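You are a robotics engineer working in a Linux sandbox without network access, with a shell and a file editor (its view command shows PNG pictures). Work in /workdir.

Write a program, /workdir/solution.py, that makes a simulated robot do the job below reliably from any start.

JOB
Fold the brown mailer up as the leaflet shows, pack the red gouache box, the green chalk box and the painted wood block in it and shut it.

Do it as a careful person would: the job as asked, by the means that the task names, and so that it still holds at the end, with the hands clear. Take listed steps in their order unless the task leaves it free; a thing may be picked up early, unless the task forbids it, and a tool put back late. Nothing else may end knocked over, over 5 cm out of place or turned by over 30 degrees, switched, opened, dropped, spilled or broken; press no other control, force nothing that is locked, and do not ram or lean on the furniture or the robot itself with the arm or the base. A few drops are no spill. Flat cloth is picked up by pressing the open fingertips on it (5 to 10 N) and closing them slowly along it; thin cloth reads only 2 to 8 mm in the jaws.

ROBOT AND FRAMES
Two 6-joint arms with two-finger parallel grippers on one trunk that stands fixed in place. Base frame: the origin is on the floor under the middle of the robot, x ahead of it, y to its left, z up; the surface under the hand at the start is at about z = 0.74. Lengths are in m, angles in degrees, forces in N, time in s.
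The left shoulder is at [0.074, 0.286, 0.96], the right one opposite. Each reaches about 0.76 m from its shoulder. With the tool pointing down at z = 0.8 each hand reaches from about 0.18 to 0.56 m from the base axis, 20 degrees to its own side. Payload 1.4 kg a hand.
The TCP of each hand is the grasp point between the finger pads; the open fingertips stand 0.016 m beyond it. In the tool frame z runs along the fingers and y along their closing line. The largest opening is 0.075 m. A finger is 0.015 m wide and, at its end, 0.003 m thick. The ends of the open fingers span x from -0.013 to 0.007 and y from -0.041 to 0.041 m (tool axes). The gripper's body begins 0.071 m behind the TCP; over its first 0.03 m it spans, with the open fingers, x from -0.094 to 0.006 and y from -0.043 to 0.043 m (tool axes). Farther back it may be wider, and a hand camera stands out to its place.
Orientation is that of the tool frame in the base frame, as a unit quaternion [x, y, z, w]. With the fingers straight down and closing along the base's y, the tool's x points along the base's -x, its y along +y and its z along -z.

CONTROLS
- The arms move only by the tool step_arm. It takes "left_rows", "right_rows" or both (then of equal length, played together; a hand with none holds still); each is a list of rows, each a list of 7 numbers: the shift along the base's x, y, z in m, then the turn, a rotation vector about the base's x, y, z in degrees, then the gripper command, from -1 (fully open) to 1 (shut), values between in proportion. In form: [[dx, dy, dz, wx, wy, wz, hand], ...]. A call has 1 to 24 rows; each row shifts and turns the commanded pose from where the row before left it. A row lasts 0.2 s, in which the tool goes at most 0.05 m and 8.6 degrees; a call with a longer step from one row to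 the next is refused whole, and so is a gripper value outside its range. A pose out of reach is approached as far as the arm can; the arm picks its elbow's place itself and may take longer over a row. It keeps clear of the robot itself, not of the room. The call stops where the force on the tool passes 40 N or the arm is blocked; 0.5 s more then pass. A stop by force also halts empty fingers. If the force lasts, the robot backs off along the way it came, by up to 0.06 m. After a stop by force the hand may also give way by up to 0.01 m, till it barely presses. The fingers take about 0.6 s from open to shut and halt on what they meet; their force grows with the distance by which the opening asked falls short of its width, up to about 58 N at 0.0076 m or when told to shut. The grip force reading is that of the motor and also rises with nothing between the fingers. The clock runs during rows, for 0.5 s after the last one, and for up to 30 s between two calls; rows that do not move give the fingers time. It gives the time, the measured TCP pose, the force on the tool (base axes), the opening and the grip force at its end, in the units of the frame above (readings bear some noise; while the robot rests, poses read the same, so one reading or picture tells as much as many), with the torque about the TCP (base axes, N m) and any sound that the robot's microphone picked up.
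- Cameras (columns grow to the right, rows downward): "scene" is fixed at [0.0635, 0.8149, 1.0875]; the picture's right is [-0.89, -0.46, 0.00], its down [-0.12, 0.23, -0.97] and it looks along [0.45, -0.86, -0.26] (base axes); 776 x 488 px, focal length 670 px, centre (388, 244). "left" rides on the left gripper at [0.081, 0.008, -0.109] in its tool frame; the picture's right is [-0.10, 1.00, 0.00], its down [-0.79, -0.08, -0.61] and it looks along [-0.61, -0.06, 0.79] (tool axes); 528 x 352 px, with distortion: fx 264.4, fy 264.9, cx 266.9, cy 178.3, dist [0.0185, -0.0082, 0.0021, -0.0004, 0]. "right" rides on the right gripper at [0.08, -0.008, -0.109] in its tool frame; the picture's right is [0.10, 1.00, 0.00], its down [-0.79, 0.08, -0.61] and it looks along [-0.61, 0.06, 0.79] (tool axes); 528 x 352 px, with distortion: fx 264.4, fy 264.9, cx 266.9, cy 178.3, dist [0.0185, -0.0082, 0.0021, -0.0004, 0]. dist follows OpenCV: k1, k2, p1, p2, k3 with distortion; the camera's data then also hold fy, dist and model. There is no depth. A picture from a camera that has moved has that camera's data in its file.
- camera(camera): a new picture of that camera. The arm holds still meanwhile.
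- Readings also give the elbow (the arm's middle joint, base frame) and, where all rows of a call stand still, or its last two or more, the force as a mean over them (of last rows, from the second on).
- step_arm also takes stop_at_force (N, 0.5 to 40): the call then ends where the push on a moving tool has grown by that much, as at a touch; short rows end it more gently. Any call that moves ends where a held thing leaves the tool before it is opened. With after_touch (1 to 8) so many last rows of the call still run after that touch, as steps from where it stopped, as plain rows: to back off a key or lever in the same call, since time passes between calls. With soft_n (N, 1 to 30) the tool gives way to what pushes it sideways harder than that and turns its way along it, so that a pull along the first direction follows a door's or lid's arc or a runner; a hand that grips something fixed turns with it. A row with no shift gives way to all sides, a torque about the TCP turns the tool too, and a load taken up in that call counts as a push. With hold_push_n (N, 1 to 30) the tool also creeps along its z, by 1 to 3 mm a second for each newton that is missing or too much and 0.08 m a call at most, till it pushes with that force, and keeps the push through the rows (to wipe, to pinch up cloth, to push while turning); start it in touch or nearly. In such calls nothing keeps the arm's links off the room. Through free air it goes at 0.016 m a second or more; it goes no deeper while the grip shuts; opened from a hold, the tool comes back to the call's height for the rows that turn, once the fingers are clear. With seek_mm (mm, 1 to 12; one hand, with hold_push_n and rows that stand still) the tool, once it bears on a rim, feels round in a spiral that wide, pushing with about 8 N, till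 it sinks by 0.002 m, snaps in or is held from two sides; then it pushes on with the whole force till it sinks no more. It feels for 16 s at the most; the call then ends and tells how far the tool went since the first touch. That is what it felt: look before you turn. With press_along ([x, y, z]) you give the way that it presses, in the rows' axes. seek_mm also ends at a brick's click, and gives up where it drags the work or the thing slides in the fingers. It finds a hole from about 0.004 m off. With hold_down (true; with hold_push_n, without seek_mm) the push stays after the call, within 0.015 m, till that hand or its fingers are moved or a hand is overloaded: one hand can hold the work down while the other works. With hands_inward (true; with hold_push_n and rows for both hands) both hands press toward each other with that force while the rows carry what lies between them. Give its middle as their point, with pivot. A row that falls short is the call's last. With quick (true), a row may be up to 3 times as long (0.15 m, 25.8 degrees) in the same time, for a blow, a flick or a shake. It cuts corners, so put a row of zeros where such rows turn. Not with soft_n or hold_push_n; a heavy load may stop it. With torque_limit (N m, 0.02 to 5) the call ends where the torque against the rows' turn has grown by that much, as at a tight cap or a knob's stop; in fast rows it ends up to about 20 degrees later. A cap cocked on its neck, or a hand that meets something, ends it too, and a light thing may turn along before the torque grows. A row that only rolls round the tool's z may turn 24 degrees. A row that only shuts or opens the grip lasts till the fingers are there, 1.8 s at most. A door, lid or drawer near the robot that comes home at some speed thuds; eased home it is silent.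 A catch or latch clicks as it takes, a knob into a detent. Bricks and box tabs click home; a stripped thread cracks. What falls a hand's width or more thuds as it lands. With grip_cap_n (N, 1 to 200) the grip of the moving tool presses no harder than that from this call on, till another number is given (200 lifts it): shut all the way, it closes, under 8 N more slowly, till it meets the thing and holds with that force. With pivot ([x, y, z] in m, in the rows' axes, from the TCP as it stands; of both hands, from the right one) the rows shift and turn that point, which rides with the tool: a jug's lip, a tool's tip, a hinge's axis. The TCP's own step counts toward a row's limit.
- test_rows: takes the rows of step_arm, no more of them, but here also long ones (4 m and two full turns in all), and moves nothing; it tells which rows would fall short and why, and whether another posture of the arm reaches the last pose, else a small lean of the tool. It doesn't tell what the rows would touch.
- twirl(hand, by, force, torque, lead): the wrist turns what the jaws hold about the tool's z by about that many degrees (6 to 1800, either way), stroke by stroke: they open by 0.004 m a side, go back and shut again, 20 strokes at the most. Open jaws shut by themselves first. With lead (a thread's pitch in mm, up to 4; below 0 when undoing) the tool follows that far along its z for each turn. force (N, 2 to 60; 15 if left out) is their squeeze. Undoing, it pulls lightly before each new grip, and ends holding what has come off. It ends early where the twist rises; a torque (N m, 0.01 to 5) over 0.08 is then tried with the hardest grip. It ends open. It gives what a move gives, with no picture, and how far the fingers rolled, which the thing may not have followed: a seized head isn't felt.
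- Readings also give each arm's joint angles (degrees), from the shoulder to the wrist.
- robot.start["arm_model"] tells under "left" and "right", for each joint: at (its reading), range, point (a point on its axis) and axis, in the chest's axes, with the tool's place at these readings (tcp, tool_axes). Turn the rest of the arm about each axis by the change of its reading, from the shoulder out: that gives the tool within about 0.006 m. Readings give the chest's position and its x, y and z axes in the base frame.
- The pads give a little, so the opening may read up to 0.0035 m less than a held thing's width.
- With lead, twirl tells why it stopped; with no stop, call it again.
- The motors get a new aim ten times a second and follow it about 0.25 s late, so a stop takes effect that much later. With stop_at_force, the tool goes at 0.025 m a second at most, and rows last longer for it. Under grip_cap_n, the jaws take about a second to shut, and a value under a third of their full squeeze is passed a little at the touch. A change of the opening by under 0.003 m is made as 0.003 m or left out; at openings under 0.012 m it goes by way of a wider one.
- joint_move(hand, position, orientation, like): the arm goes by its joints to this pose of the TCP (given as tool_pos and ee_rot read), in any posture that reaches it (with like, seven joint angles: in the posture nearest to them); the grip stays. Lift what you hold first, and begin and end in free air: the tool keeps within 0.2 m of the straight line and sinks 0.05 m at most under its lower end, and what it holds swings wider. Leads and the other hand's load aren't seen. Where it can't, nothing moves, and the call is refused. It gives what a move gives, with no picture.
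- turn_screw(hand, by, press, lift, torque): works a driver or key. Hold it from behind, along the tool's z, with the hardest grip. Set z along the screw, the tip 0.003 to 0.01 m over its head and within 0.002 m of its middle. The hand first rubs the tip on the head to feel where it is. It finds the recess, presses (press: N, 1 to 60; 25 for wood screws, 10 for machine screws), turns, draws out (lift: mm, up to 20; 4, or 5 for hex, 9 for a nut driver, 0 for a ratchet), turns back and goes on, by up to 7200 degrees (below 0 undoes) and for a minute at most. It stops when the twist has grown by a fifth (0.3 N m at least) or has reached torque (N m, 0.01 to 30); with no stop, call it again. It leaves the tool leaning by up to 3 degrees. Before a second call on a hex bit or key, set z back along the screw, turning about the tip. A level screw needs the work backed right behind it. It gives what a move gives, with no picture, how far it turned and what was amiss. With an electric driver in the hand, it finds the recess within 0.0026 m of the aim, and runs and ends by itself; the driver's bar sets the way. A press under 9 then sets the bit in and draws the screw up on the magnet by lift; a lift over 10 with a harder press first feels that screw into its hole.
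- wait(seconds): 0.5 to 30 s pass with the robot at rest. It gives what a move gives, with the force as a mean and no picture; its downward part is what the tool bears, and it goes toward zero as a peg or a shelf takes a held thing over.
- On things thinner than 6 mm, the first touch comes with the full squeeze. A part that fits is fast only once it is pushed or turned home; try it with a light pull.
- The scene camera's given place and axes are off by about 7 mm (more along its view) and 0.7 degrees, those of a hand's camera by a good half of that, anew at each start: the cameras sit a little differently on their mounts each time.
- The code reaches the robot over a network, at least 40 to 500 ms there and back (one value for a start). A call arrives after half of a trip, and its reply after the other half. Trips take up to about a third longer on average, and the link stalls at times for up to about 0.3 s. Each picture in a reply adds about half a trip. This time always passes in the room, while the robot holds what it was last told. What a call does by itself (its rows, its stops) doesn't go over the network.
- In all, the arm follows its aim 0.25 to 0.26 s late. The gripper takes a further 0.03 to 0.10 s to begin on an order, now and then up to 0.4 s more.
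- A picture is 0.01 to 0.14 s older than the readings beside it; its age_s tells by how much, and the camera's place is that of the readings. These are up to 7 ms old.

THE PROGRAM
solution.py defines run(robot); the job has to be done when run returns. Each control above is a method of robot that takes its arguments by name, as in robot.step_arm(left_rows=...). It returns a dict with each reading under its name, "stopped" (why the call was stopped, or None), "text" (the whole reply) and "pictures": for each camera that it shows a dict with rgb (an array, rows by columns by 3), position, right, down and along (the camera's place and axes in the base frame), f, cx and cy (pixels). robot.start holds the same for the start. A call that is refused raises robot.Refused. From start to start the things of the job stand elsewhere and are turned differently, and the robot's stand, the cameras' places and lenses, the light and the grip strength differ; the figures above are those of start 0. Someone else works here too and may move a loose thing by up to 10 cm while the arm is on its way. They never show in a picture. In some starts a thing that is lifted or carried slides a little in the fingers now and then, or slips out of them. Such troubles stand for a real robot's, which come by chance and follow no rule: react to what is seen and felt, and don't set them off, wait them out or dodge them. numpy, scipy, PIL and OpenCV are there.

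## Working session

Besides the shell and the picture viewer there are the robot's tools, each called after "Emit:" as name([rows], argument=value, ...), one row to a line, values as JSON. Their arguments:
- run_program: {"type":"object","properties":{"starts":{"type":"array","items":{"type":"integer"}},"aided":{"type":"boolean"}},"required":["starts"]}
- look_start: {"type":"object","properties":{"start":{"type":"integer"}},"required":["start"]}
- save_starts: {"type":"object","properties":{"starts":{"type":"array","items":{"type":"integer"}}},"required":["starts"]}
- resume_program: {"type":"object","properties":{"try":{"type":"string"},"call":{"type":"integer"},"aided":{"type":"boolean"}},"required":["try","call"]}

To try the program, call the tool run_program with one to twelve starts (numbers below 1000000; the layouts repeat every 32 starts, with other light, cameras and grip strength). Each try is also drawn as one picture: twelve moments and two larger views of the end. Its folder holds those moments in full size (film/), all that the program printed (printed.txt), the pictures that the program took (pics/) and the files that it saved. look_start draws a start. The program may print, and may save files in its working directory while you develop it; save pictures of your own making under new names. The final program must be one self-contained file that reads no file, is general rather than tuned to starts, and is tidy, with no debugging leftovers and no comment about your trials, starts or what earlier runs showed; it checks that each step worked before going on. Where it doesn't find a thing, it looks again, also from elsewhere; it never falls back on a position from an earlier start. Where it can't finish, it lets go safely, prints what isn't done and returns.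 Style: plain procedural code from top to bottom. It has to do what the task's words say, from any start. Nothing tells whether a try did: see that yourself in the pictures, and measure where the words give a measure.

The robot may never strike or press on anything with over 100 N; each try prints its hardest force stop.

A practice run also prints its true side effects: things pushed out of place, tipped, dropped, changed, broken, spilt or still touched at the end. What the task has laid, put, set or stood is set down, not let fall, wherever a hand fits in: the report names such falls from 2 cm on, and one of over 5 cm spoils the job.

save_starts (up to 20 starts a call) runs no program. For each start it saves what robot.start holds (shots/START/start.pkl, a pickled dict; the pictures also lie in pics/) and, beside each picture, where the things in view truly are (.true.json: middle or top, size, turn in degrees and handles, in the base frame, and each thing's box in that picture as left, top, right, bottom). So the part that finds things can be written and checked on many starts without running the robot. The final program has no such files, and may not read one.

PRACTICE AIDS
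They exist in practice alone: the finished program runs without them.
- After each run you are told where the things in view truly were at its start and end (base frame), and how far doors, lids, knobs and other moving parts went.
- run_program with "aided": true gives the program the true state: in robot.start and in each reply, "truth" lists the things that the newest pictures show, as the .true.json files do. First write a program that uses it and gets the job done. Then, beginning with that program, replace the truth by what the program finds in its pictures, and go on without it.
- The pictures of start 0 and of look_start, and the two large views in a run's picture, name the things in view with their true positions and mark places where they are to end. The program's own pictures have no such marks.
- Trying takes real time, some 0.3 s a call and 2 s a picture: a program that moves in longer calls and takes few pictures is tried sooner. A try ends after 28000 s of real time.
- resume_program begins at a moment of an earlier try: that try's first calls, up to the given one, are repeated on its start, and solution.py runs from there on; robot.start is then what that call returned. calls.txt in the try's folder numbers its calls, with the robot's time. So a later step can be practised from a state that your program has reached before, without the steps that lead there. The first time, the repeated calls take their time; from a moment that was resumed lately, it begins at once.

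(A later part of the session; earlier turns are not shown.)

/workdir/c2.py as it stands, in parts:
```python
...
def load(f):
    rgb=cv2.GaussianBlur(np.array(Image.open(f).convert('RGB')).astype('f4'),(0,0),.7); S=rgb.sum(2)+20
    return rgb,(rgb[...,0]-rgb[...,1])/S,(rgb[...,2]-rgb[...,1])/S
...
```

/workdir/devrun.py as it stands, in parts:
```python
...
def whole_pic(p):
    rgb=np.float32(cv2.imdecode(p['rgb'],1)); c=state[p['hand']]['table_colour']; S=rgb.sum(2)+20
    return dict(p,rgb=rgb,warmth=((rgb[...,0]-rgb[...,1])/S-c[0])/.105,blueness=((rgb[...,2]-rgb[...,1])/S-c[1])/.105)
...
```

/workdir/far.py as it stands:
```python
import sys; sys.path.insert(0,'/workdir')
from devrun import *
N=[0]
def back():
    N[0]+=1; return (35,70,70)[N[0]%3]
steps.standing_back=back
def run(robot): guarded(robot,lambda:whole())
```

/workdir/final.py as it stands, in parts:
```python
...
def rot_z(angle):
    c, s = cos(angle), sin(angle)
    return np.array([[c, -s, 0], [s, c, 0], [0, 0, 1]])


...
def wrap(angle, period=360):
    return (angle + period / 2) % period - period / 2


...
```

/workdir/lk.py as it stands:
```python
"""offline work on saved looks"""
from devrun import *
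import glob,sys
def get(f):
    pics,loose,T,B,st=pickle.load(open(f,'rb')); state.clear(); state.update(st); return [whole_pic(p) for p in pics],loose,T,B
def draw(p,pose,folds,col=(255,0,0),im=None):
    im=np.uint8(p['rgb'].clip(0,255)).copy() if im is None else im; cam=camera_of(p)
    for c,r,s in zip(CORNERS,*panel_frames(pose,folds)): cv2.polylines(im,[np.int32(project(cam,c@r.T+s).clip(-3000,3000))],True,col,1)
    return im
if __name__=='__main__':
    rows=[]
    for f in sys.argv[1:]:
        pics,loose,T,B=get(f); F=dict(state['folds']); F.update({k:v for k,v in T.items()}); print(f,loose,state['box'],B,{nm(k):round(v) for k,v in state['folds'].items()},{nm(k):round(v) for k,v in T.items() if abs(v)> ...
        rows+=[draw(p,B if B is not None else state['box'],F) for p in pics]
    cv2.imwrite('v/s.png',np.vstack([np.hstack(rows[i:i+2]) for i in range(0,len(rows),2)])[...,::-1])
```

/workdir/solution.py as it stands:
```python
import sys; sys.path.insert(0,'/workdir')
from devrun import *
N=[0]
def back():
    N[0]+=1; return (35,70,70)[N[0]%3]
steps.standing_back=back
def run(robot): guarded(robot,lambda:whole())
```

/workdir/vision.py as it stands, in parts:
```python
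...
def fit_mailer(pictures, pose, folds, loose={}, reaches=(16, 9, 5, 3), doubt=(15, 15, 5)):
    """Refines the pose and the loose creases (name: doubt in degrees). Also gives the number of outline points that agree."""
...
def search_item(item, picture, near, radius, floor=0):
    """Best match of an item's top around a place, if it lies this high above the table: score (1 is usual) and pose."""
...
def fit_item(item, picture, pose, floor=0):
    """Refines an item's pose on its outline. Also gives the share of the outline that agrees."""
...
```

Emit:
run_program(starts=[119,101,108,118], aided=true)

```text
start 119: the program ran to its end; ended at 306 s after 276 calls; force stops 0; side effects: none; picture: runs/073_start119/film.png
truly, at the start (base frame, m): brown mailer middle [0.32, 0.168, 0.741], turned -131.0 degrees; red gouache box middle [0.222, -0.162, 0.748], turned -136.0 degrees; brown mailer inside top [0.323, 0.165, 0.743], turned -131.0 degrees; green chalk box middle [0.351, -0.154, 0.748], turned -6.0 degrees; painted wood block middle [0.287, 0.491, 0.748], turned -59.0 degrees; brown mailer right back ear middle [0.315, 0.024, 0.741], turned to 0.0 degrees (shut 90.0, open 0.0); brown mailer right wall top middle [0.214, 0.044, 0.741], turned to 0.0 degrees (shut 90.0, open 0.0); brown mailer right inner wall middle [0.19, 0.016, 0.741], turned to 0.0 degrees (shut 90.0, open 0.0); brown mailer right outer wall middle [0.239, 0.073, 0.741], turned to -0.0 degrees (shut 90.0, open 0.0); brown mailer right lid wing middle [0.388, -0.03, 0.741], turned to 0.0 degrees (shut 90.0, open 0.0); brown mailer back wall middle [0.39, 0.108, 0.741], turned to -0.0 degrees (shut 90.0, open 0.0); brown mailer right front ear middle [0.179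, 0.141, 0.741], turned to -0.0 degrees (shut 90.0, open 0.0); brown mailer lid middle [0.457, 0.05, 0.741], turned to -0.0 degrees (shut 90.0, open 0.0); brown mailer left front ear middle [0.326, 0.312, 0.741], turned to -0.0 degrees (shut 90.0, open 0.0); brown mailer front wall middle [0.252, 0.227, 0.741], turned to 0.0 degrees (shut 90.0, open 0.0); brown mailer left outer wall middle [0.402, 0.263, 0.741], turned to -0.0 degrees (shut 90.0, open 0.0)
truly, at the end (base frame, m): brown mailer middle [0.32, 0.168, 0.741], turned -131.0 degrees; red gouache box middle [0.189, -0.116, 0.748], turned -133.0 degrees; brown mailer inside top [0.323, 0.165, 0.743], turned -131.0 degrees; green chalk box middle [0.351, -0.154, 0.748], turned -6.0 degrees; painted wood block middle [0.287, 0.491, 0.748], turned -59.0 degrees; brown mailer left front ear middle [0.326, 0.312, 0.741], turned to -0.0 degrees (shut 90.0, open 0.0); brown mailer left outer wall middle [0.402, 0.263, 0.741], turned to -0.0 degrees (shut 90.0, open 0.0); brown mailer left wall top middle [0.427, 0.292, 0.741], turned to 0.0 degrees (shut 90.0, open 0.0); brown mailer left inner wall middle [0.451, 0.32, 0.741], turned to 0.0 degrees (shut 90.0, open 0.0); brown mailer front wall middle [0.252, 0.227, 0.741], turned to 0.0 degrees (shut 90.0, open 0.0); brown mailer left back ear middle [0.462, 0.195, 0.741], turned to 0.0 degrees (shut 90.0, open 0.0); yellow cloth middle [0.527, -0.425, 0.761], its own corners [[0.469, -0.4, 0.741], [0.499, -0.51, 0.741], [0.558, -0.515, 0.741], [0.622, -0.313, 0.741]], 27% lying open; brown mailer back wall middle [0.39, 0.108, 0.741], turned to -0.0 degrees (shut 90.0, open 0.0); brown mailer right front ear middle [0.179, 0.141, 0.741], turned to -0.0 degrees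 (shut 90.0, open 0.0); brown mailer left lid wing middle [0.526, 0.13, 0.741], turned to 0.0 degrees (shut 90.0, open 0.0); brown mailer right outer wall middle [0.239, 0.073, 0.741], turned to -0.0 degrees (shut 90.0, open 0.0)
truly, parts that move: brown mailer right back ear turns from 90 (shut) to 0 (open) degrees: 0 at the start, 0 to 0 on the way, 0 at the end; brown mailer right wall top turns from 90 (shut) to 0 (open) degrees: 0 at the start, 0 to 0 on the way, 0 at the end; brown mailer right inner wall turns from 90 (shut) to 0 (open) degrees: 0 at the start, 0 to 0 on the way, 0 at the end; brown mailer right outer wall turns from 90 (shut) to 0 (open) degrees: -0 at the start, -0 to -0 on the way, -0 at the end; brown mailer right lid wing turns from 90 (shut) to 0 (open) degrees: 0 at the start, 0 to 0 on the way, 0 at the end; brown mailer back wall turns from 90 (shut) to 0 (open) degrees: -0 at the start, -0 to -0 on the way, -0 at the end; brown mailer right front ear turns from 90 (shut) to 0 (open) degrees: -0 at the start, -0 to -0 on the way, -0 at the end; brown mailer lid turns from 90 (shut) to 0 (open) degrees: -0 at the start, -0 to -0 on the way, -0 at the end

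start 101: the program ran to its end; ended at 1117 s after 535 calls; force stops 0; side effects: none; picture: runs/073_start101/film.png
truly, at the start (base frame, m): brown mailer middle [0.467, 0.015, 0.741], turned -91.0 degrees; red gouache box middle [0.375, -0.299, 0.748], turned 39.0 degrees; brown mailer inside top [0.471, 0.015, 0.743], turned -91.0 degrees; green chalk box middle [0.564, -0.279, 0.748], turned 1.0 degrees; painted wood block middle [0.472, 0.367, 0.748], turned 141.0 degrees; brown mailer left front ear middle [0.38, 0.129, 0.741], turned to -0.0 degrees (shut 90.0, open 0.0); brown mailer front wall middle [0.377, 0.016, 0.741], turned to 0.0 degrees (shut 90.0, open 0.0); brown mailer right front ear middle [0.376, -0.096, 0.741], turned to -0.0 degrees (shut 90.0, open 0.0); brown mailer right inner wall middle [0.464, -0.186, 0.741], turned to 0.0 degrees (shut 90.0, open 0.0); brown mailer right wall top middle [0.465, -0.149, 0.741], turned to 0.0 degrees (shut 90.0, open 0.0); brown mailer left outer wall middle [0.469, 0.14, 0.741], turned to -0.0 degrees (shut 90.0, open 0.0); brown mailer right outer wall middle [0.465, -0.111, 0.741], turned to -0.0 degrees (shut 90.0, open 0.0); brown mailer left wall top middle [0.47, 0.178, 0.741], turned to 0.0 degrees (shut 90.0, open 0.0); brown mailer left inner wall middle [0.471, 0.215, 0.741], turned to 0.0 degrees (shut 90.0, open 0.0); brown mailer left back ear middle [0.559, 0.126, 0.741], turned to 0.0 degrees (shut 90.0, open 0.0); brown mailer right back ear middle [0.555, -0.099, 0.741], turned to 0.0 degrees (shut 90.0, open 0.0)
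truly, at the end (base frame, m): brown mailer left wall top middle [0.401, 0.089, 0.811], turned to 85.3 degrees (shut 90.0, open 0.0); brown mailer right wall top middle [0.39, -0.086, 0.81], turned to 93.0 degrees (shut 90.0, open 0.0); brown mailer left front ear middle [0.37, 0.091, 0.775], turned to 89.5 degrees (shut 90.0, open 0.0); brown mailer left outer wall middle [0.402, 0.093, 0.776], turned to 89.6 degrees (shut 90.0, open 0.0); brown mailer right outer wall middle [0.39, -0.089, 0.776], turned to 89.6 degrees (shut 90.0, open 0.0); brown mailer left inner wall middle [0.401, 0.085, 0.777], turned to 94.1 degrees (shut 90.0, open 0.0); brown mailer left lid wing middle [0.402, 0.078, 0.783], turned to 97.6 degrees (shut 90.0, open 0.0); brown mailer right lid wing middle [0.392, -0.074, 0.783], turned to 97.7 degrees (shut 90.0, open 0.0); brown mailer lid middle [0.396, 0.002, 0.808], turned to 91.5 degrees (shut 90.0, open 0.0); brown mailer front wall middle [0.339, 0.005, 0.776], turned to 89.4 degrees (shut 90.0, open 0.0); brown mailer back wall middle [0.451, -0.002, 0.776], turned to 90.9 degrees (shut 90.0, open 0.0); yellow cloth middle [0.677, -0.525, 0.761], its own corners [[0.619, -0.5, 0.741], [0.649, -0.61, 0.741], [0.708, -0.615, 0.741], [0.772, -0.413, 0.741]], 27% lying open
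truly, parts that move: brown mailer left front ear turns from 90 (shut) to 0 (open) degrees: -0 at the start, -8.4 to 172 on the way, 89.5 at the end; brown mailer front wall turns from 90 (shut) to 0 (open) degrees: 0 at the start, 0 to 139.1 on the way, 89.4 at the end; brown mailer right front ear turns from 90 (shut) to 0 (open) degrees: -0 at the start, -8.4 to 172 on the way, 89.5 at the end; brown mailer right inner wall turns from 90 (shut) to 0 (open) degrees: 0 at the start, 0 to 133.3 on the way, 86.4 at the end; brown mailer right wall top turns from 90 (shut) to 0 (open) degrees: 0 at the start, 0 to 94 on the way, 93 at the end; brown mailer left outer wall turns from 90 (shut) to 0 (open) degrees: -0 at the start, -0 to 93.3 on the way, 89.6 at the end; brown mailer right outer wall turns from 90 (shut) to 0 (open) degrees: -0 at the start, -0 to 90.4 on the way, 89.6 at the end; brown mailer left wall top turns from 90 (shut) to 0 (open) degrees: 0 at the start, 0 to 86.6 on the way, 85.3 at the end

start 108: the program ran to its end; ended at 1062 s after 485 calls; force stops 0; side effects: none; picture: runs/073_start108/film.png
truly, at the start (base frame, m): brown mailer middle [0.461, 0.027, 0.741], turned -96.0 degrees; red gouache box middle [0.418, -0.347, 0.748], turned 174.0 degrees; brown mailer inside top [0.465, 0.027, 0.743], turned -96.0 degrees; green chalk box middle [0.578, -0.342, 0.748], turned 33.0 degrees; painted wood block middle [0.526, 0.372, 0.748], turned -101.0 degrees; brown mailer left front ear middle [0.384, 0.149, 0.741], turned to -0.0 degrees (shut 90.0, open 0.0); brown mailer front wall middle [0.371, 0.037, 0.741], turned to 0.0 degrees (shut 90.0, open 0.0); brown mailer right front ear middle [0.36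, -0.075, 0.741], turned to -0.0 degrees (shut 90.0, open 0.0); brown mailer left outer wall middle [0.475, 0.152, 0.741], turned to -0.0 degrees (shut 90.0, open 0.0); brown mailer left wall top middle [0.479, 0.19, 0.741], turned to 0.0 degrees (shut 90.0, open 0.0); brown mailer right inner wall middle [0.44, -0.172, 0.741], turned to 0.0 degrees (shut 90.0, open 0.0); brown mailer right wall top middle [0.444, -0.135, 0.741], turned to 0.0 degrees (shut 90.0, open 0.0); brown mailer right outer wall middle [0.448, -0.098, 0.741], turned to -0.0 degrees (shut 90.0, open 0.0); brown mailer left inner wall middle [0.483, 0.227, 0.741], turned to 0.0 degrees (shut 90.0, open 0.0); brown mailer left back ear middle [0.563, 0.13, 0.741], turned to 0.0 degrees (shut 90.0, open 0.0); brown mailer back wall middle [0.552, 0.017, 0.741], turned to -0.0 degrees (shut 90.0, open 0.0)
truly, at the end (base frame, m): brown mailer right wall top middle [0.394, -0.087, 0.811], turned to 87.6 degrees (shut 90.0, open 0.0); brown mailer left wall top middle [0.398, 0.088, 0.811], turned to 86.1 degrees (shut 90.0, open 0.0); brown mailer right outer wall middle [0.393, -0.09, 0.776], turned to 89.6 degrees (shut 90.0, open 0.0); brown mailer right front ear middle [0.362, -0.086, 0.775], turned to 89.5 degrees (shut 90.0, open 0.0); brown mailer left front ear middle [0.367, 0.089, 0.775], turned to 89.5 degrees (shut 90.0, open 0.0); brown mailer left outer wall middle [0.398, 0.092, 0.776], turned to 89.6 degrees (shut 90.0, open 0.0); brown mailer right lid wing middle [0.395, -0.075, 0.783], turned to 98.5 degrees (shut 90.0, open 0.0); brown mailer left inner wall middle [0.398, 0.085, 0.777], turned to 93.3 degrees (shut 90.0, open 0.0); brown mailer left lid wing middle [0.399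, 0.077, 0.783], turned to 96.8 degrees (shut 90.0, open 0.0); brown mailer lid middle [0.396, 0.001, 0.808], turned to 91.3 degrees (shut 90.0, open 0.0); brown mailer front wall middle [0.339, 0.002, 0.776], turned to 89.3 degrees (shut 90.0, open 0.0); brown mailer back wall middle [0.452, -0.001, 0.776], turned to 91.1 degrees (shut 90.0, open 0.0)
truly, parts that move: brown mailer left front ear turns from 90 (shut) to 0 (open) degrees: -0 at the start, -4.2 to 171.4 on the way, 89.5 at the end; brown mailer front wall turns from 90 (shut) to 0 (open) degrees: 0 at the start, 0 to 136.9 on the way, 89.3 at the end; brown mailer right front ear turns from 90 (shut) to 0 (open) degrees: -0 at the start, -4.2 to 172 on the way, 89.5 at the end; brown mailer left outer wall turns from 90 (shut) to 0 (open) degrees: -0 at the start, -0 to 93.3 on the way, 89.6 at the end; brown mailer left wall top turns from 90 (shut) to 0 (open) degrees: 0 at the start, 0 to 87.4 on the way, 86.1 at the end; brown mailer right inner wall turns from 90 (shut) to 0 (open) degrees: 0 at the start, 0 to 136.8 on the way, 91.8 at the end; brown mailer right wall top turns from 90 (shut) to 0 (open) degrees: 0 at the start, -3.4 to 88 on the way, 87.6 at the end; brown mailer right outer wall turns from 90 (shut) to 0 (open) degrees: -0 at the start, -0 to 90.4 on the way, 89.6 at the end

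start 118: the program ran to its end; ended at 1168 s after 537 calls; force stops 0; side effects: none; picture: runs/073_start118/film.png
truly, at the start (base frame, m): brown mailer middle [0.5, 0.079, 0.741], turned -136.0 degrees; red gouache box middle [0.36, -0.296, 0.748], turned 22.0 degrees; brown mailer inside top [0.503, 0.076, 0.743], turned -136.0 degrees; green chalk box middle [0.593, -0.301, 0.748], turned -74.0 degrees; painted wood block middle [0.478, 0.335, 0.748], turned -82.0 degrees; brown mailer right front ear middle [0.357, 0.065, 0.741], turned to -0.0 degrees (shut 90.0, open 0.0); brown mailer right inner wall middle [0.356, -0.06, 0.741], turned to 0.0 degrees (shut 90.0, open 0.0); brown mailer front wall middle [0.437, 0.144, 0.741], turned to 0.0 degrees (shut 90.0, open 0.0); brown mailer right wall top middle [0.382, -0.035, 0.741], turned to 0.0 degrees (shut 90.0, open 0.0); brown mailer right outer wall middle [0.41, -0.008, 0.741], turned to -0.0 degrees (shut 90.0, open 0.0); brown mailer right back ear middle [0.481, -0.064, 0.741], turned to 0.0 degrees (shut 90.0, open 0.0); brown mailer right lid wing middle [0.55, -0.124, 0.741], turned to 0.0 degrees (shut 90.0, open 0.0); brown mailer left front ear middle [0.518, 0.222, 0.741], turned to -0.0 degrees (shut 90.0, open 0.0); brown mailer back wall middle [0.563, 0.014, 0.741], turned to -0.0 degrees (shut 90.0, open 0.0); brown mailer left outer wall middle [0.59, 0.166, 0.741], turned to -0.0 degrees (shut 90.0, open 0.0); brown mailer lid middle [0.625, -0.051, 0.741], turned to -0.0 degrees (shut 90.0, open 0.0)
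truly, at the end (base frame, m): red gouache box middle [0.391, -0.006, 0.751], turned -3.0 degrees; green chalk box middle [0.379, -0.005, 0.768], turned -3.0 degrees; painted wood block middle [0.386, -0.004, 0.784], turned -6.0 degrees; brown mailer left wall top middle [0.401, 0.086, 0.811], turned to 87.8 degrees (shut 90.0, open 0.0); brown mailer right wall top middle [0.384, -0.088, 0.81], turned to 92.9 degrees (shut 90.0, open 0.0); brown mailer left front ear middle [0.369, 0.089, 0.775], turned to 89.5 degrees (shut 90.0, open 0.0); brown mailer left lid wing middle [0.396, 0.075, 0.799], turned to 97.9 degrees (shut 90.0, open 0.0); brown mailer right lid wing middle [0.382, -0.076, 0.799], turned to 98.0 degrees (shut 90.0, open 0.0); brown mailer left outer wall middle [0.401, 0.09, 0.776], turned to 89.6 degrees (shut 90.0, open 0.0); brown mailer right outer wall middle [0.384, -0.092, 0.776], turned to 89.6 degrees (shut 90.0, open 0.0); brown mailer lid middle [0.395, -0.001, 0.824], turned to 75.7 degrees (shut 90.0, open 0.0); brown mailer tuck flap middle [0.341, 0.004, 0.805], turned to 100.8 degrees (shut 90.0, open 0.0); brown mailer front wall middle [0.336, 0.004, 0.776], turned to 89.5 degrees (shut 90.0, open 0.0); brown mailer back wall middle [0.448, -0.006, 0.776], turned to 90.6 degrees (shut 90.0, open 0.0)
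truly, parts that move: brown mailer right front ear turns from 90 (shut) to 0 (open) degrees: -0 at the start, -8.5 to 170.8 on the way, 89.5 at the end; brown mailer right inner wall turns from 90 (shut) to 0 (open) degrees: 0 at the start, 0 to 132.7 on the way, 86.5 at the end; brown mailer front wall turns from 90 (shut) to 0 (open) degrees: 0 at the start, 0 to 139.2 on the way, 89.5 at the end; brown mailer right wall top turns from 90 (shut) to 0 (open) degrees: 0 at the start, -1.2 to 94 on the way, 92.9 at the end; brown mailer right outer wall turns from 90 (shut) to 0 (open) degrees: -0 at the start, -0 to 90.4 on the way, 89.6 at the end; brown mailer right back ear turns from 90 (shut) to 0 (open) degrees: 0 at the start, -7.4 to 142.6 on the way, 89.5 at the end; brown mailer right lid wing turns from 90 (shut) to 0 (open) degrees: 0 at the start, -0.3 to 172 on the way, 98 at the end; brown mailer left front ear turns from 90 (shut) to 0 (open) degrees: -0 at the start, -8.5 to 171.9 on the way, 89.5 at the end
```

```bash
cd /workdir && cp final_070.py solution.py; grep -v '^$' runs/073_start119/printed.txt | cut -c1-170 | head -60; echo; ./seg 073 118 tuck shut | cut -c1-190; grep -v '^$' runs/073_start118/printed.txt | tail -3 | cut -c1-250
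```

```text
== survey
 36  34 agree [204 119 171 188 185 216 159 181 126 169 121 182 120 134 173 189 103 106 154 197] margin2
 36  34 survey box(3,1,0)
MARK survey call 36 real 42
== cleared
         edge 135.0 far 648.0 lid hand -1 box [ 317.   166.6 -131.2] red 0.79 [-5.4 -5.5 -0.4] gre 1.06 [-10.8  -6.7  -0.3] pai 0.97 [ 1.7  1.4 -0.5]
 49  57 lost 0.50
Trying again: the red gouache box is out of reach
Trying again: the red gouache box is out of reach
Trying again: the red gouache box is out of reach
Trying again: the red gouache box is out of reach
Trying again: the red gouache box is out of reach
Trying again: the red gouache box is out of reach
Trying again: the red gouache box is out of reach
Trying again: the red gouache box is out of reach
Trying again: the red gouache box is out of reach
Trying again: the red gouache box is out of reach
Traceback (most recent call last):
  File "/workdir/devrun.py", line 83, in guarded
    try: f()
         ~^^
  File "solution.py", line 7, in <lambda>
    def run(robot): guarded(robot,lambda:whole())
                                         ~~~~~^^
  File "/workdir/devrun.py", line 167, in whole
    print('==',name); EXACT[:]=[1]*name.startswith('side'); SCENE[:]=[1]*(name[:4] in('tuck','wing','shut')); need(persist(*job),what); mark(name)
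                                                                                                              ~~~~^^^^^^^^^^^^^^^^^^^^
  File "/workdir/steps.py", line 60, in need
    raise Trouble(what)
motion.Trouble: making room on the table
MARK failed call 276 real 289

== tuck
443 971 look   box(12,-4,0)
         agree 719/1 tuck 9/6 err[-11.9   4.4  -0.4] 
445 982 clamp  r e(-1,2,-7) w1 F(-2,1,2) g2 box(12,-1,-3)
447 990 swept  l e(-5,4,-12) w3 F(0,1,2) g0 rW=2 T=128
448 992 dwelt  l e(-2,5,-11) w3 F(-1,1,3) g0 box(12,1,-3)
450 998 free   l e(-1,2,-1) w0 F(-3,-1,0) g0 T=71
457 1004 look   box(12,-2,1)
         agree 733/1 tuck 71/71 err[-12.5   2.2  -0.8] 
MARK tuck call 457 real 1187
== wing+1
460 1015 front  r e(1,2,-4) w1 F(0,1,4) g3
461 1019 sweep  l e(8,4,2) w2 F(4,4,-2) g0 lW=21 B=91 Lid=6 box(10,-2,0) tilt1 margin2
462 1022 sweep  l e(-2,3,-2) w1 F(0,3,2) g57 lW=116 Lid=0
465 1029 pinch  l e(4,4,-3) w1 F(-2,2,0) g6 lW=172 box(11,-4,-1)
467 1038 left   l e(-3,-1,-1) w1 F(2,1,-1) g0 r e(3,1,-1) w0 F(1,-1,-1) g12 lW=98
474 1043 look   box(12,-4,1)
         agree 764/1 wing-1 90/98 err[-11.6   3.5  -0.9] 
476 1052 front  r e(-1,4,-4) w1 F(-1,3,5) g3 box(9,-4,0)
478 1057 centred r e(1,2,-2) w0 F(1,-1,-2) g12 box(7,-1,0)
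485 1062 look   box(12,-2,1)
         agree 729/1 wing-1 84/98 err[-11.6   2.   -1. ] 
MARK wing+1 call 485 real 1283
== wing-1
488 1073 front  l e(-1,1,-3) w1 F(0,2,5) g3 box(9,-3,0)
489 1078 sweep  r e(10,5,-3) w3 F(4,2,-1) g0 rW=17 Lid=4 box(9,-4,0) tilt1
490 1080 sweep  r e(0,4,-6) w2 F(-2,4,0) g58 rW=119 Lid=1 box(9,-3,1)
493 1086 pinch  r e(5,3,-5) w1 F(-1,4,1) g6 rW=172 box(11,-2,1)
495 1096 left   l e(-2,2,1) w1 F(0,1,-2) g0 r e(-1,0,-1) w1 F(-1,0,-2) g0 rW=98
502 1101 look   box(12,-4,1)
         agree 743/1 wing+1 60/98 err[-11.5   3.7  -1.4]  WRONG wing+1
MARK wing-1 call 502 real 1352
== shut
509 1108 look  
         agree 768/1 lid 0/-1 tuck 70/70 err[-11.6   3.9  -0.8] 
511 1119 STOP stopped in row 16 (right hand): the held thing left the tool; the comm T=115 Lid=21 box(8,-2,-1)
512 1121 V      r e(-3,1,-2) w0 F(1,1,4) g40
513 1123 L46    r e(-3,2,-4) w1 F(-2,1,4) g40 Lid=41
514 1126 STOP stopped in row 12 (right hand): the held thing left the tool; the comm T=110 Lid=68 box(22,-4,0) margin-1
515 1128 L70 69 r e(6,4,2) w4 F(0,-1,-1) g35 T=107
516 1131 open   r e(-2,0,-5) w1 F(4,-1,3) g64 T=102 Lid=74 box(17,-3,-2) margin0
517 1133 down   r e(2,-1,7) w3 F(-1,1,12) g75 box(13,-4,-4)
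519 1146 free   r e(7,-1,3) w2 F(-2,-1,0) g0 Lid=76
526 1153 regain l e(-1,1,-1) w0 F(1,0,1) g74
527 1154 regain r e(0,-1,-1) w1 F(2,0,1) g75
528 1154 look   box(13,-3,1)
         agree 818/1 lid 85/76 tuck 120/101 err[-12.6   2.7  -1.1]  WRONG tuck
MARK shut call 528 real 1420
         agree 818/1 lid 85/76 tuck 120/101 err[-12.6   2.7  -1.1]  WRONG tuck
MARK shut call 528 real 1420
537 1167 end    lt=88 rt=93 lW=98 rW=98 lO=90 rO=90 Lid=76 T=101 F=90 lfe=90 B=91 margin5
```

View /workdir/runs/073_start118/film.png

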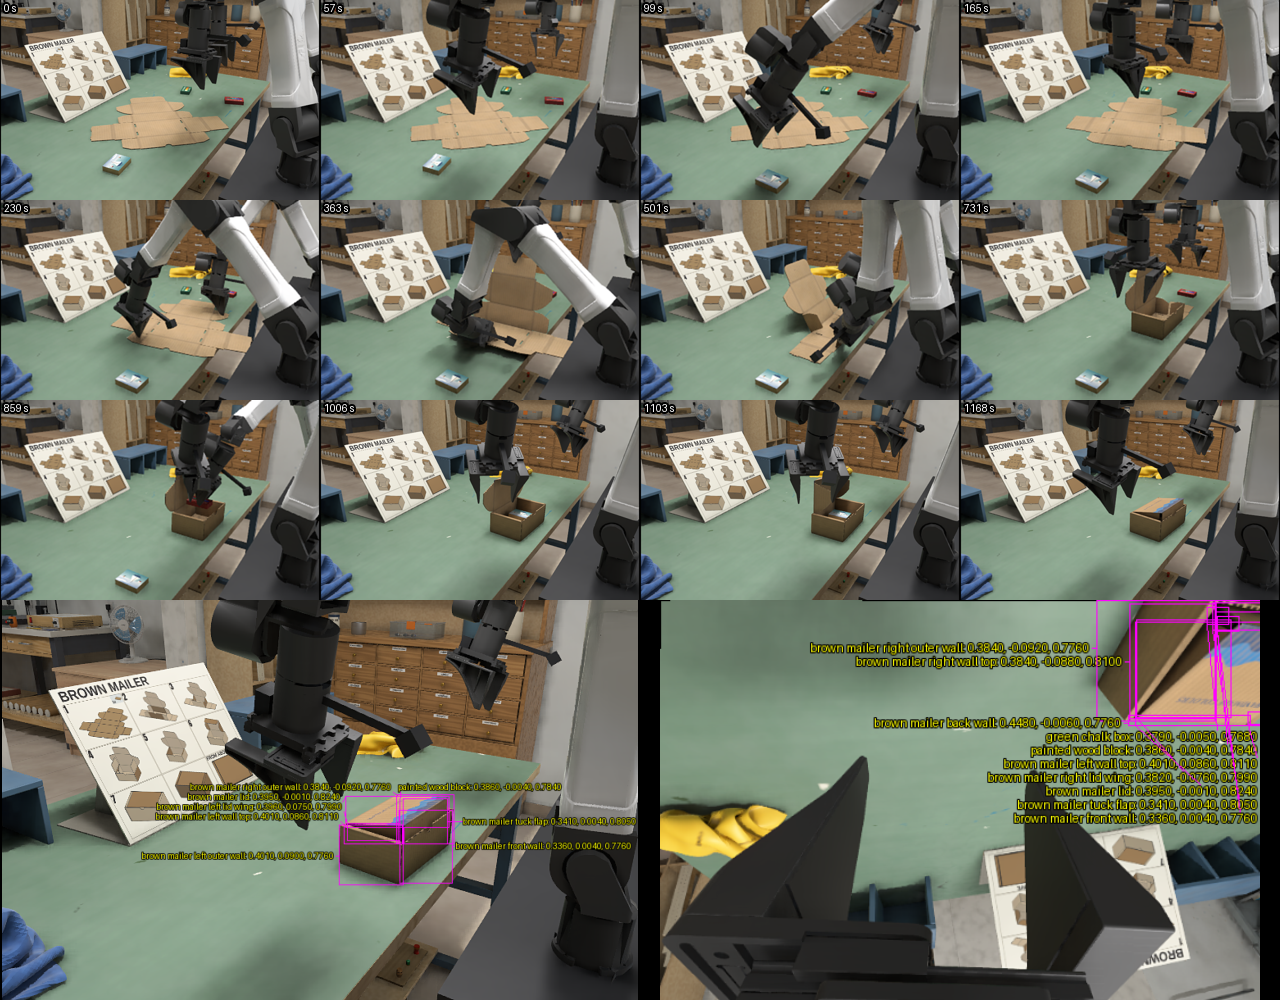

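```bash
cd /workdir && for f in runs/06[56]_start*/printed.txt runs/073*/printed.txt; do awk -v f=$f '/^==/{s=$2} s=="shut" && ($3=="open"||$3=="down"||$3=="free"){o=o" | "$3" "$5" "$7; for(i=9;i<=NF;i++) if($i~/^(Lid|T)=/) o=o" "$i} s=="shut"&&/agree/{a=$4" "$6} END{if(o)print substr(f,6,12),o,"  seen",a}' $f; done; python3 lk.py runs/073_start118/look528.pics; ./seg 073 118 red pai | grep -E "score|down|still"| cut -c1-150
```

```text
065_start57/  | open e(-15,3,-13) F(1,0,2) T=95 Lid=84 | down e(-7,2,-7) F(-1,0,9) T=88 Lid=91 | free e(6,1,3) F(-2,-2,0)   seen 96/91 114/88
065_start69/  | open e(-17,5,-15) F(1,-1,2) T=93 Lid=86 | down e(-5,5,-7) F(-2,1,9) T=88 Lid=91 | free e(9,2,3) F(-3,0,0)   seen 96/91 108/88
065_start70/  | open e(-15,7,-15) F(1,1,3) T=92 Lid=88 | down e(-5,4,-5) F(-2,1,9) T=88 Lid=91 | free e(5,-1,0) F(-1,0,-1)   seen 96/91 114/88
065_start72/  | open e(-16,5,-16) F(0,0,1) T=92 Lid=88 | down e(-7,3,-6) F(0,1,9) T=88 Lid=91 | free e(6,0,1) F(-2,-1,-1)   seen 96/91 108/88
065_start73/  | open e(-16,5,-17) F(2,0,1) T=92 Lid=88 | down e(-5,2,-8) F(0,1,9) T=88 Lid=91 | free e(8,1,3) F(-3,-2,0)   seen 96/91 82/88
065_start74/  | open e(-12,3,-11) F(0,0,1) T=96 Lid=84 | down e(-4,3,-8) F(-1,0,8) T=88 Lid=91 | free e(1,0,2) F(-2,-1,0)   seen 96/91 114/88
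065_start75/  | open e(-14,5,-14) F(1,1,2) T=93 Lid=87 | down e(-6,3,-5) F(0,0,10) T=88 Lid=91 | free e(6,-1,0) F(-2,0,0)   seen 96/91 108/88
065_start76/  | open e(-13,4,-15) F(2,-1,2) T=94 Lid=86 | down e(-5,3,-8) F(-1,1,8) T=88 Lid=91 | free e(9,0,2) F(-2,-1,1)   seen 96/91 120/88
065_start77/  | open e(-14,6,-13) F(0,0,2) T=96 Lid=84 | down e(-7,3,-8) F(0,0,10) T=88 Lid=91 | free e(6,0,2) F(-3,0,0)   seen 96/91 114/88
065_start78/  | open e(-15,7,-13) F(0,1,4) T=94 Lid=86 | down e(-7,3,-5) F(-2,3,12) T=88 Lid=92 | free e(5,0,2) F(-1,0,0)   seen 96/92 114/88
065_start79/  | open e(-12,4,-11) F(1,0,2) T=96 Lid=84 | down e(-6,2,-6) F(-1,2,10) T=88 Lid=91 | free e(7,-3,4) F(-2,0,1)   seen 97/92 96/88
066_start71/  | open e(-15,3,-12) F(1,0,2) T=95 Lid=84 | down e(-6,3,-6) F(0,1,9) T=88 Lid=91 | free e(-1,0,0) F(-2,-2,0)   seen 96/92 120/88
066_start80/  | open e(-15,6,-15) F(2,0,1) T=92 Lid=88 | down e(-6,3,-5) F(-2,3,11) T=88 Lid=92 | free e(3,1,0) F(-3,-1,-1)   seen 96/92 114/88
066_start81/  | open e(-16,6,-17) F(2,0,1) T=91 Lid=88 | down e(-7,2,-6) F(-1,2,9) T=88 Lid=91 | free e(2,1,-1) F(-2,0,0)   seen 86/92 88/88
066_start82/  | open e(-9,3,-11) F(1,0,2) T=97 Lid=82 | down e(-6,1,-7) F(0,0,8) T=88 Lid=91 | free e(6,-1,2) F(-3,0,-1)   seen 96/91 114/88
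066_start83/  | open e(-15,5,-16) F(2,0,1) T=93 Lid=87 | down e(-6,3,-7) F(-2,4,11) T=88 Lid=92 | free e(3,0,0) F(-2,0,0)   seen 102/92 108/88
066_start84/  | open e(-13,5,-13) F(2,0,1) T=94 Lid=85 | down e(-6,4,-6) F(0,1,8) T=88 Lid=91 | free e(4,0,2) F(-3,0,-1)   seen 105/91 108/88
066_start85/  | open e(-19,4,-16) F(0,-1,1) T=92 Lid=88 | down e(-9,1,-6) F(-1,1,8) T=88 Lid=91 | free e(2,-1,1) F(-2,-1,0)   seen 108/91 90/88
066_start86/  | open e(-14,4,-15) F(2,0,0) T=94 Lid=85 | down e(-6,4,-9) F(-1,0,11) T=88 Lid=91 | free e(6,1,1) F(-2,0,0)   seen 108/91 96/88
066_start87/  | open e(-15,6,-14) F(1,0,1) T=95 Lid=84 | down e(-8,6,-10) F(0,0,7) T=88 Lid=91 | free e(7,0,2) F(-1,-1,-1)   seen 108/91 96/88
066_start88/  | open e(-17,6,-15) F(1,0,3) T=92 Lid=87 | down e(-4,3,-6) F(0,1,9) T=88 Lid=91 | free e(7,1,2) F(-3,-1,0)   seen 96/91 114/88
066_start89/  | open e(-15,5,-16) F(2,1,2) T=94 Lid=86 | down e(-6,5,-7) F(0,-1,9) T=88 Lid=91 | free e(7,1,0) F(-3,0,-1)   seen 109/91 102/88
066_start90/  | open e(-14,6,-14) F(1,0,1) T=93 Lid=86 | down e(-7,3,-6) F(-1,2,11) T=88 Lid=91 | free e(5,1,1) F(-3,-1,0)   seen 93/91 84/88
073_start101  | open e(-15,3,-14) F(1,0,3) T=94 Lid=85 | down e(-6,3,-6) F(-1,1,9) T=88 Lid=91 | free e(6,-1,1) F(-3,-1,0)   seen 101/92 114/88
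073_start108  | open e(-15,5,-16) F(1,-1,1) T=94 Lid=86 | down e(-5,5,-8) F(-2,0,10) T=88 Lid=91 | free e(8,1,3) F(-1,0,0)   seen 101/91 120/88
073_start118  | open e(-2,0,-5) F(4,-1,3) T=102 Lid=74 | down e(2,-1,7) F(-1,1,12) | free e(7,-1,3) F(-2,-1,0) Lid=76   seen 85/76 120/101
         red g score 0.87 at [ 400.2 -368.     0.4] err [-16.8   2.    1.4] grip [ 0. 33.]
389 859 still 210 [-0.2  4.6  0.3]
390 863 down   r e(-4,1,2) w1 F(-1,0,5) g45
         red g score 0.99 err [-8.9  2.4  0. ] from box [-1. -4.  1.] [(11, 0)]
         green score 0.97 at [ 590.8 -303.2  106.4] err [-2.2 -2.2  0.4] grip [-72.5  33. ]
409 906 still 211 [-1.6  2.4 -0.5]
410 909 down   r e(-4,1,-2) w1 F(-1,1,2) g42
         green score 1.23 err [-6.7  4.2 -1. ] from box [-15.  -2.   2.] [(28, 0)]
         paint score 0.68 at [390.1 369.9   0.3] err [-10.9  -0.1   0.3] grip [ 0. 33.]
428 947 still 170 [-6.1 -4.2 -1.2]
429 950 down   l e(-1,1,0) w0 F(-2,-1,4) g50
         paint score 1.04 err [  3.3 -24.9   1. ] from box [-3. -2.  0.] [(44, 0)]Traceback (most recent call last):
  File "/workdir/lk.py", line 13, in <module>
    pics,loose,T,B=get(f); F=dict(state['folds']); F.update({k:v for k,v in T.items()}); print(f,loose,state['box'],B,{nm(k):round(v) for k,v in state['folds'].items()},{nm(k):round(v) for k,v in T.items() if abs(v)>3})
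                   ~~~^^^
  File "/workdir/lk.py", line 5, in get
    pics,loose,T,B,st=pickle.load(open(f,'rb')); state.clear(); state.update(st); return [whole_pic(p) for p in pics],loose,T,B
                                  ~~~~^^^^^^^^
FileNotFoundError: [Errno 2] No such file or directory: 'runs/073_start118/look528.pics'
```

```bash
cd /workdir
cat > c9.py <<'E'
import glob,re,numpy as np
N=r'\[([^\]]*)\]'; V=lambda s:np.array(s.split(),float)
for f in sorted(glob.glob('runs/06[2356]_start*/printed.txt')+glob.glob('runs/073*/printed.txt')):
    o=''; last=None
    for l in open(f):
        m=re.search(r'score [\d.]+ at '+N+' err '+N+' grip '+N,l)
        if m: last=V(m[1]),V(m[2]),V(m[3])[-2:]
        m=re.search(r'(\w+) ?\w? score ([\d.]+) err '+N+' from box '+N,l)
        if m and float(m[2])>.5: o+=' | %3.0f %4.0f h%4.0f -> %3.0f %3.0f'%(*last[0][:2],last[2][0],*V(m[4])[:2])
    if o: print(f[5:-12].replace('start',''),o)
E
python3 c9.py; ls runs/073_start118/ runs/073_start119 | tr '\n' ' '
```

```text
062_12  | 414 -348 h  -5 ->   5   0 | 579 -344 h  34 ->   5   0 | 522  371 h  79 ->   0  -2
062_13  | 400 -370 h   4 ->   6  -4 | 423 -476 h   1 ->   8  -4 | 383  499 h -46 ->  -3  -2
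062_14  | 397 -366 h  -1 ->   4  -1
062_16  | 399 -367 h  -1 ->   7  -2
062_17  | 424 -418 h  -4 ->  -7  -4 | 423 -473 h  -4 ->  10   0 | 330  449 h  99 ->   1   2
062_19  | 390 -369 h   1 ->  13   0
062_22  | 399 -368 h   0 ->   2  -3
063_58  | 386 -359 h  -1 ->   3   0 | 483 -408 h -19 ->   5  -2 | 392  371 h  -0 ->   6  -2
063_59  | 382 -364 h   0 ->   5  -3 | 498 -356 h  28 ->   6  -3 | 396  370 h   1 ->   7  -2
063_60  | 396 -367 h  -0 ->   3  -1 | 483 -431 h   0 ->   6   0 | 334  429 h 108 ->   1  -2
063_61  | 504 -343 h   0 ->   1  -2 | 418 -418 h  30 ->   7   1 | 396  371 h   0 ->   8  -1
063_62  | 375 -357 h  -4 ->   8  -4 | 493 -346 h   1 ->   7  -3 | 389  380 h   1 ->   6  -2
063_63  | 380 -366 h   0 ->   3  -1 | 504 -377 h  71 ->   6  -2 | 379  355 h  12 ->  10   0
063_64  | 395 -368 h  -0 ->   8  -2 | 537 -322 h -10 ->   6  -2 | 401  376 h   1 ->   6  -3
063_65  | 398 -368 h  -0 ->   1  -3 | 490 -432 h  -0 ->   4  -3 | 412  465 h -54 ->   7   1
063_66  | 396 -374 h   1 ->   4   0 | 503 -349 h  -1 ->  10   1 | 482  390 h  16 ->   5   0
063_67  | 394 -367 h  -0 ->   7  -4 | 408 -445 h   2 ->  13  -7 | 463  428 h 102 ->   1  -5
063_68  | 397 -366 h  -1 ->   3  -1 | 364 -378 h   4 ->   7   0 | 288  500 h 122 ->   1  -2
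065_57  | 402 -370 h   0 ->   7  -5 | 480 -432 h   0 ->   9  -3 | 369  401 h -14 ->   6  -1
065_69  | 394 -366 h   0 ->   4   0 | 559 -281 h   2 ->   1   0 | 470  371 h -40 ->   3   0
065_70  | 442 -428 h   0 ->   2  -2 | 395 -367 h   0 ->   6   1 | 397  369 h   0 ->  11  -1
065_71  | 394 -385 h   1 ->  16 -138 | 512 -360 h   1 ->  -3 -129 | 390  425 h  92 ->   2   4
065_72  | 384 -475 h   0 ->   4  -4 | 412 -366 h   0 ->   4  -1 | 398  356 h  62 ->   5   0
065_73  | 394 -367 h   0 ->   6  -1 | 591 -263 h -67 ->  -2  -2 | 383  289 h   2 ->   5  -2
065_74  | 396 -367 h   0 ->   9  -5 | 403 -368 h   0 ->   9  -6 | 428  418 h  42 ->   4  -2
065_75  | 460 -429 h   0 ->   4  -3 | 386 -346 h   1 ->   8   2 | 363  367 h -39 ->  10   0
065_76  | 416 -347 h  -5 ->   4  -2 | 577 -344 h  34 ->   6  -3 | 524  369 h  78 ->   3   2
065_77  | 398 -370 h   0 ->  11  -7 | 424 -475 h   0 ->  13  -4 | 382  499 h -45 ->   0  -2
065_78  | 396 -366 h   0 ->   4  -4 | 486 -431 h   0 ->   5  -3 | 486  433 h -61 ->   4  -2
065_79  | 383 -352 h  19 ->   6  -2 | 553 -373 h  26 ->   6   0 | 468  347 h  14 ->   5   2
066_71  | 395 -385 h   0 ->   5   4 | 511 -361 h   0 ->   4   2 | 390  424 h  92 ->   4   3
066_80  | 396 -366 h   0 ->   5  -1 | 425 -474 h   0 ->   4  -1 | 395  372 h   0 ->  10  -1
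066_81  | 396 -369 h   0 ->   8  -4 | 449 -459 h   0 ->   5  -3 | 331  448 h  99 ->   1   3
066_82  | 489 -342 h   0 ->  15  -6 | 390 -371 h   0 ->  16  -4 | 311  430 h -50 ->   5  -3
066_83  | 399 -370 h   0 ->   9  -1 | 541 -369 h -65 ->   4  -2 | 452  355 h  59 ->   7  -2
066_84  | 349 -365 h  59 ->   3  -1 | 533 -392 h -29 ->   3   1 | 391  372 h   0 ->  13   1
066_85  | 368 -449 h   0 ->   4  -2 | 421 -346 h -45 ->   8   3 | 394  370 h   0 ->   7   1
066_86  | 399 -366 h   0 ->   5  -3 | 588 -302 h -72 -> -10   0 | 396  372 h   0 ->   7  -2
066_87  | 393 -367 h   0 ->   7  -3 | 368 -475 h   0 ->   9  -4 | 370  405 h  -0 ->   5  -1
066_88  | 396 -366 h   0 ->   6  -3 | 392 -368 h   0 ->   9  -1 | 454  421 h -73 ->   7   1
066_89  | 393 -372 h  -0 ->  10  -3 | 480 -432 h   0 ->   6  -1 | 369  400 h -14 ->   4  -1
066_90  | 387 -358 h   0 ->   5  -1 | 483 -410 h -21 ->   5  -3 | 405  399 h  18 ->   7  -1
073_101  | 392 -368 h   0 ->  -1   0 | 560 -282 h   1 ->  -1   2 | 470  370 h -40 ->   3   1
073_108  | 416 -349 h  -4 ->   3  -4 | 579 -344 h  34 ->   2   1 | 522  367 h  79 ->  -2  -1
073_118  | 400 -368 h   0 ->  -1  -4 | 591 -303 h -72 -> -15  -2 | 390  370 h   0 ->  -3  -2
runs/073_start118/: back.pkl box.pkl calls.txt cleared.pkl ears+1.pkl ears-1.pkl edge.pkl film film.png front.pkl gre.pkl in396.pics in416.pics in435.pics item046.pics item055.pics item385.pics item404.pics item424.pics look175.pics look200.pics look212.pics look223.pics look256.pics look286.pics look292.pics look308.pics look331.pics look337.pics look349.pics look368.pics look378.pics look381.pics look394.pics look400.pics look414.pics look420.pics look433.pics look442.pics look456.pics look473.pics look484.pics look501.pics look508.pics look527.pics map.png pai.pkl pics printed.txt red.pkl shut.pkl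 side+1.pkl side-1.pkl solution.py survey.pkl tuck.pkl turn.pkl wing+1.pkl wing-1.pkl  runs/073_start119: calls.txt failed.pkl film film.png map.png pics printed.txt solution.py survey.pkl 
```

```bash
cd /workdir && cat > in3.py <<'E'
from lk import *
import re
from multiprocessing import Pool
N=r'\[([^\]]*)\]'; V=lambda s:np.array(s.split(),float)
FL=dict(zip(ITEMS,(3,20,36)))
def one(a):
    f,T=a; p,item,true,st=pickle.load(open(f,'rb')); state.clear(); state.update(st); pic=whole_pic(p); floor=FL[item]
    score,pose=search_item(item,pic,state['box'],55,floor); s2,_=search_item(item,pic,state['box'],55,CARD)
    fine,share=fit_item(item,pic,pose,floor); box,_,agree=fit_mailer([pic],state['box'],state['folds'])
    rel=lambda p,b:((p-b)[:2]@rot_z(wrap(b[2],90))[:2,:2])
    return f[5:-5],item[:3],pic['hand'],score,s2,share,agree,T[0],rel(pose,state['box'])[0]-T[0],rel(fine,state['box'])[0]-T[0],rel(pose,box)[0]-T[0],rel(fine,box)[0]-T[0],wrap(pose[2]-state['box'][2]-90,180)-T[2]
jobs_=[]
for d in sorted(glob.glob('runs/06[356]_start*')+glob.glob('runs/073_*')):
    L=[(float(m[1]),V(m[2])) for m in re.finditer(r'score ([\d.-]+) err \[[^\]]*\] from box '+N,open(d+'/printed.txt').read())]; F=sorted(glob.glob(d+'/in*.pics'))
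    if len(L)==len(F): jobs_+=[(f,T) for f,(s,T) in zip(F,L) if s>.5 and abs(T[1])<50]
with Pool(2) as p: R=p.map(one,jobs_)
for k in('red','gre','pai'):
    A=np.array([r[3:] for r in R if r[1]==k]); print(k,len(A),'score share agree',A[:,[0,2,3]].min(0).round(2),'low level wins',(A[:,1]>A[:,0]).sum())
    for i,n in enumerate(['search','fit','search+box','fit+box','yaw'],5): print('   %-10s mean %.1f sd %.1f range %.1f %.1f'%(n,A[:,i].mean(),A[:,i].std(),A[:,i].min(),A[:,i].max()))
for r in R:
    if r[7]<-5: print(r[:3],np.round(r[3:],1))
E
OMP_NUM_THREADS=1 python3 in3.py
```

```text
red 37 score share agree [  0.9   0.6 131. ] low level wins 0
   search     mean -0.4 sd 1.5 range -3.0 3.0
   fit        mean 1.0 sd 3.5 range -2.7 18.7
   search+box mean -0.6 sd 1.2 range -2.9 1.7
   fit+box    mean 0.8 sd 2.8 range -1.7 15.9
   yaw        mean 0.4 sd 2.3 range -3.4 5.4
gre 37 score share agree [  1.    0.5 135. ] low level wins 0
   search     mean -0.9 sd 1.6 range -3.9 3.0
   fit        mean -3.0 sd 5.7 range -10.6 14.8
   search+box mean -0.5 sd 1.1 range -2.6 1.7
   fit+box    mean -2.6 sd 5.6 range -9.9 13.6
   yaw        mean -0.8 sd 2.1 range -5.2 5.3
pai 38 score share agree [  0.7   0.4 114. ] low level wins 15
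   search     mean -0.1 sd 1.9 range -7.1 3.8
   fit        mean 0.8 sd 7.1 range -12.4 15.3
   search+box mean -0.1 sd 1.6 range -6.5 2.1
   fit+box    mean 0.8 sd 6.8 range -11.7 12.7
   yaw        mean -0.3 sd 1.8 range -5.0 2.7
('066_start86/in426', 'gre', 1) [  1.2   1.1   0.5 182.  -10.    1.   14.8  -0.2  13.6  -1.7]
('073_start118/in416', 'gre', 1) [  1.2   1.    0.7 178.  -15.    3.   -4.6   0.5  -7.1  -1.2]
```

```bash
cd /workdir && sed -n 44,85p runs/073_start119/calls.txt | tr '\n' ';'; python3 lk.py runs/073_start118/look527.pics
```

```text
44 48.2 s camera;45 48.3 s camera;46 52.2 s step_arm;47 52.3 s test_rows;48 57.1 s step_arm;49 57.2 s camera;50 59.5 s step_arm;51 61.1 s step_arm;52 61.2 s camera;53 61.3 s camera;54 64.3 s step_arm;55 64.4 s camera;56 64.6 s camera;57 69.4 s step_arm;58 69.4 s camera;59 69.6 s camera;60 72.3 s step_arm;61 72.3 s camera;62 72.5 s camera;63 74.5 s step_arm;64 74.5 s test_rows;65 74.7 s test_rows;66 74.7 s test_rows;67 76.3 s step_arm;68 77.3 s step_arm;69 78.5 s step_arm;70 80.3 s step_arm;71 81.3 s step_arm;72 82.7 s step_arm;73 83.9 s step_arm;74 84.0 s camera;75 84.1 s camera;76 87.4 s step_arm;77 87.5 s camera;78 87.6 s camera;79 92.7 s step_arm;80 92.8 s camera;81 92.9 s camera;82 95.9 s step_arm;83 95.9 s camera;84 96.1 s camera;85 98.4 s step_arm;runs/073_start118/look527.pics ['lid', 'tuck'] [380.4   2.9 -90.8] [393.  -1. -95.] {'front': 90, 'back': 90, 'tuck': 90, 'back ear-1': 90, 'front ear-1': 90, 'back ear+1': 90, 'front ear+1': 90, 'outer-1': 90, 'inner-1': 90, 'top-1': 90, 'outer+1': 90, 'inner+1': 90, 'top+1': 90, 'wing-1': 84, 'wing+1': 60, 'lid': 90} {'top+1': 93, 'top-1': 88, 'wing+1': 98, 'outer+1': 90, 'wing-1': 98, 'outer-1': 90, 'inner+1': 86, 'tuck': 101, 'lid': 76, 'front': 90, 'back': 91, 'inner-1':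 92}
```

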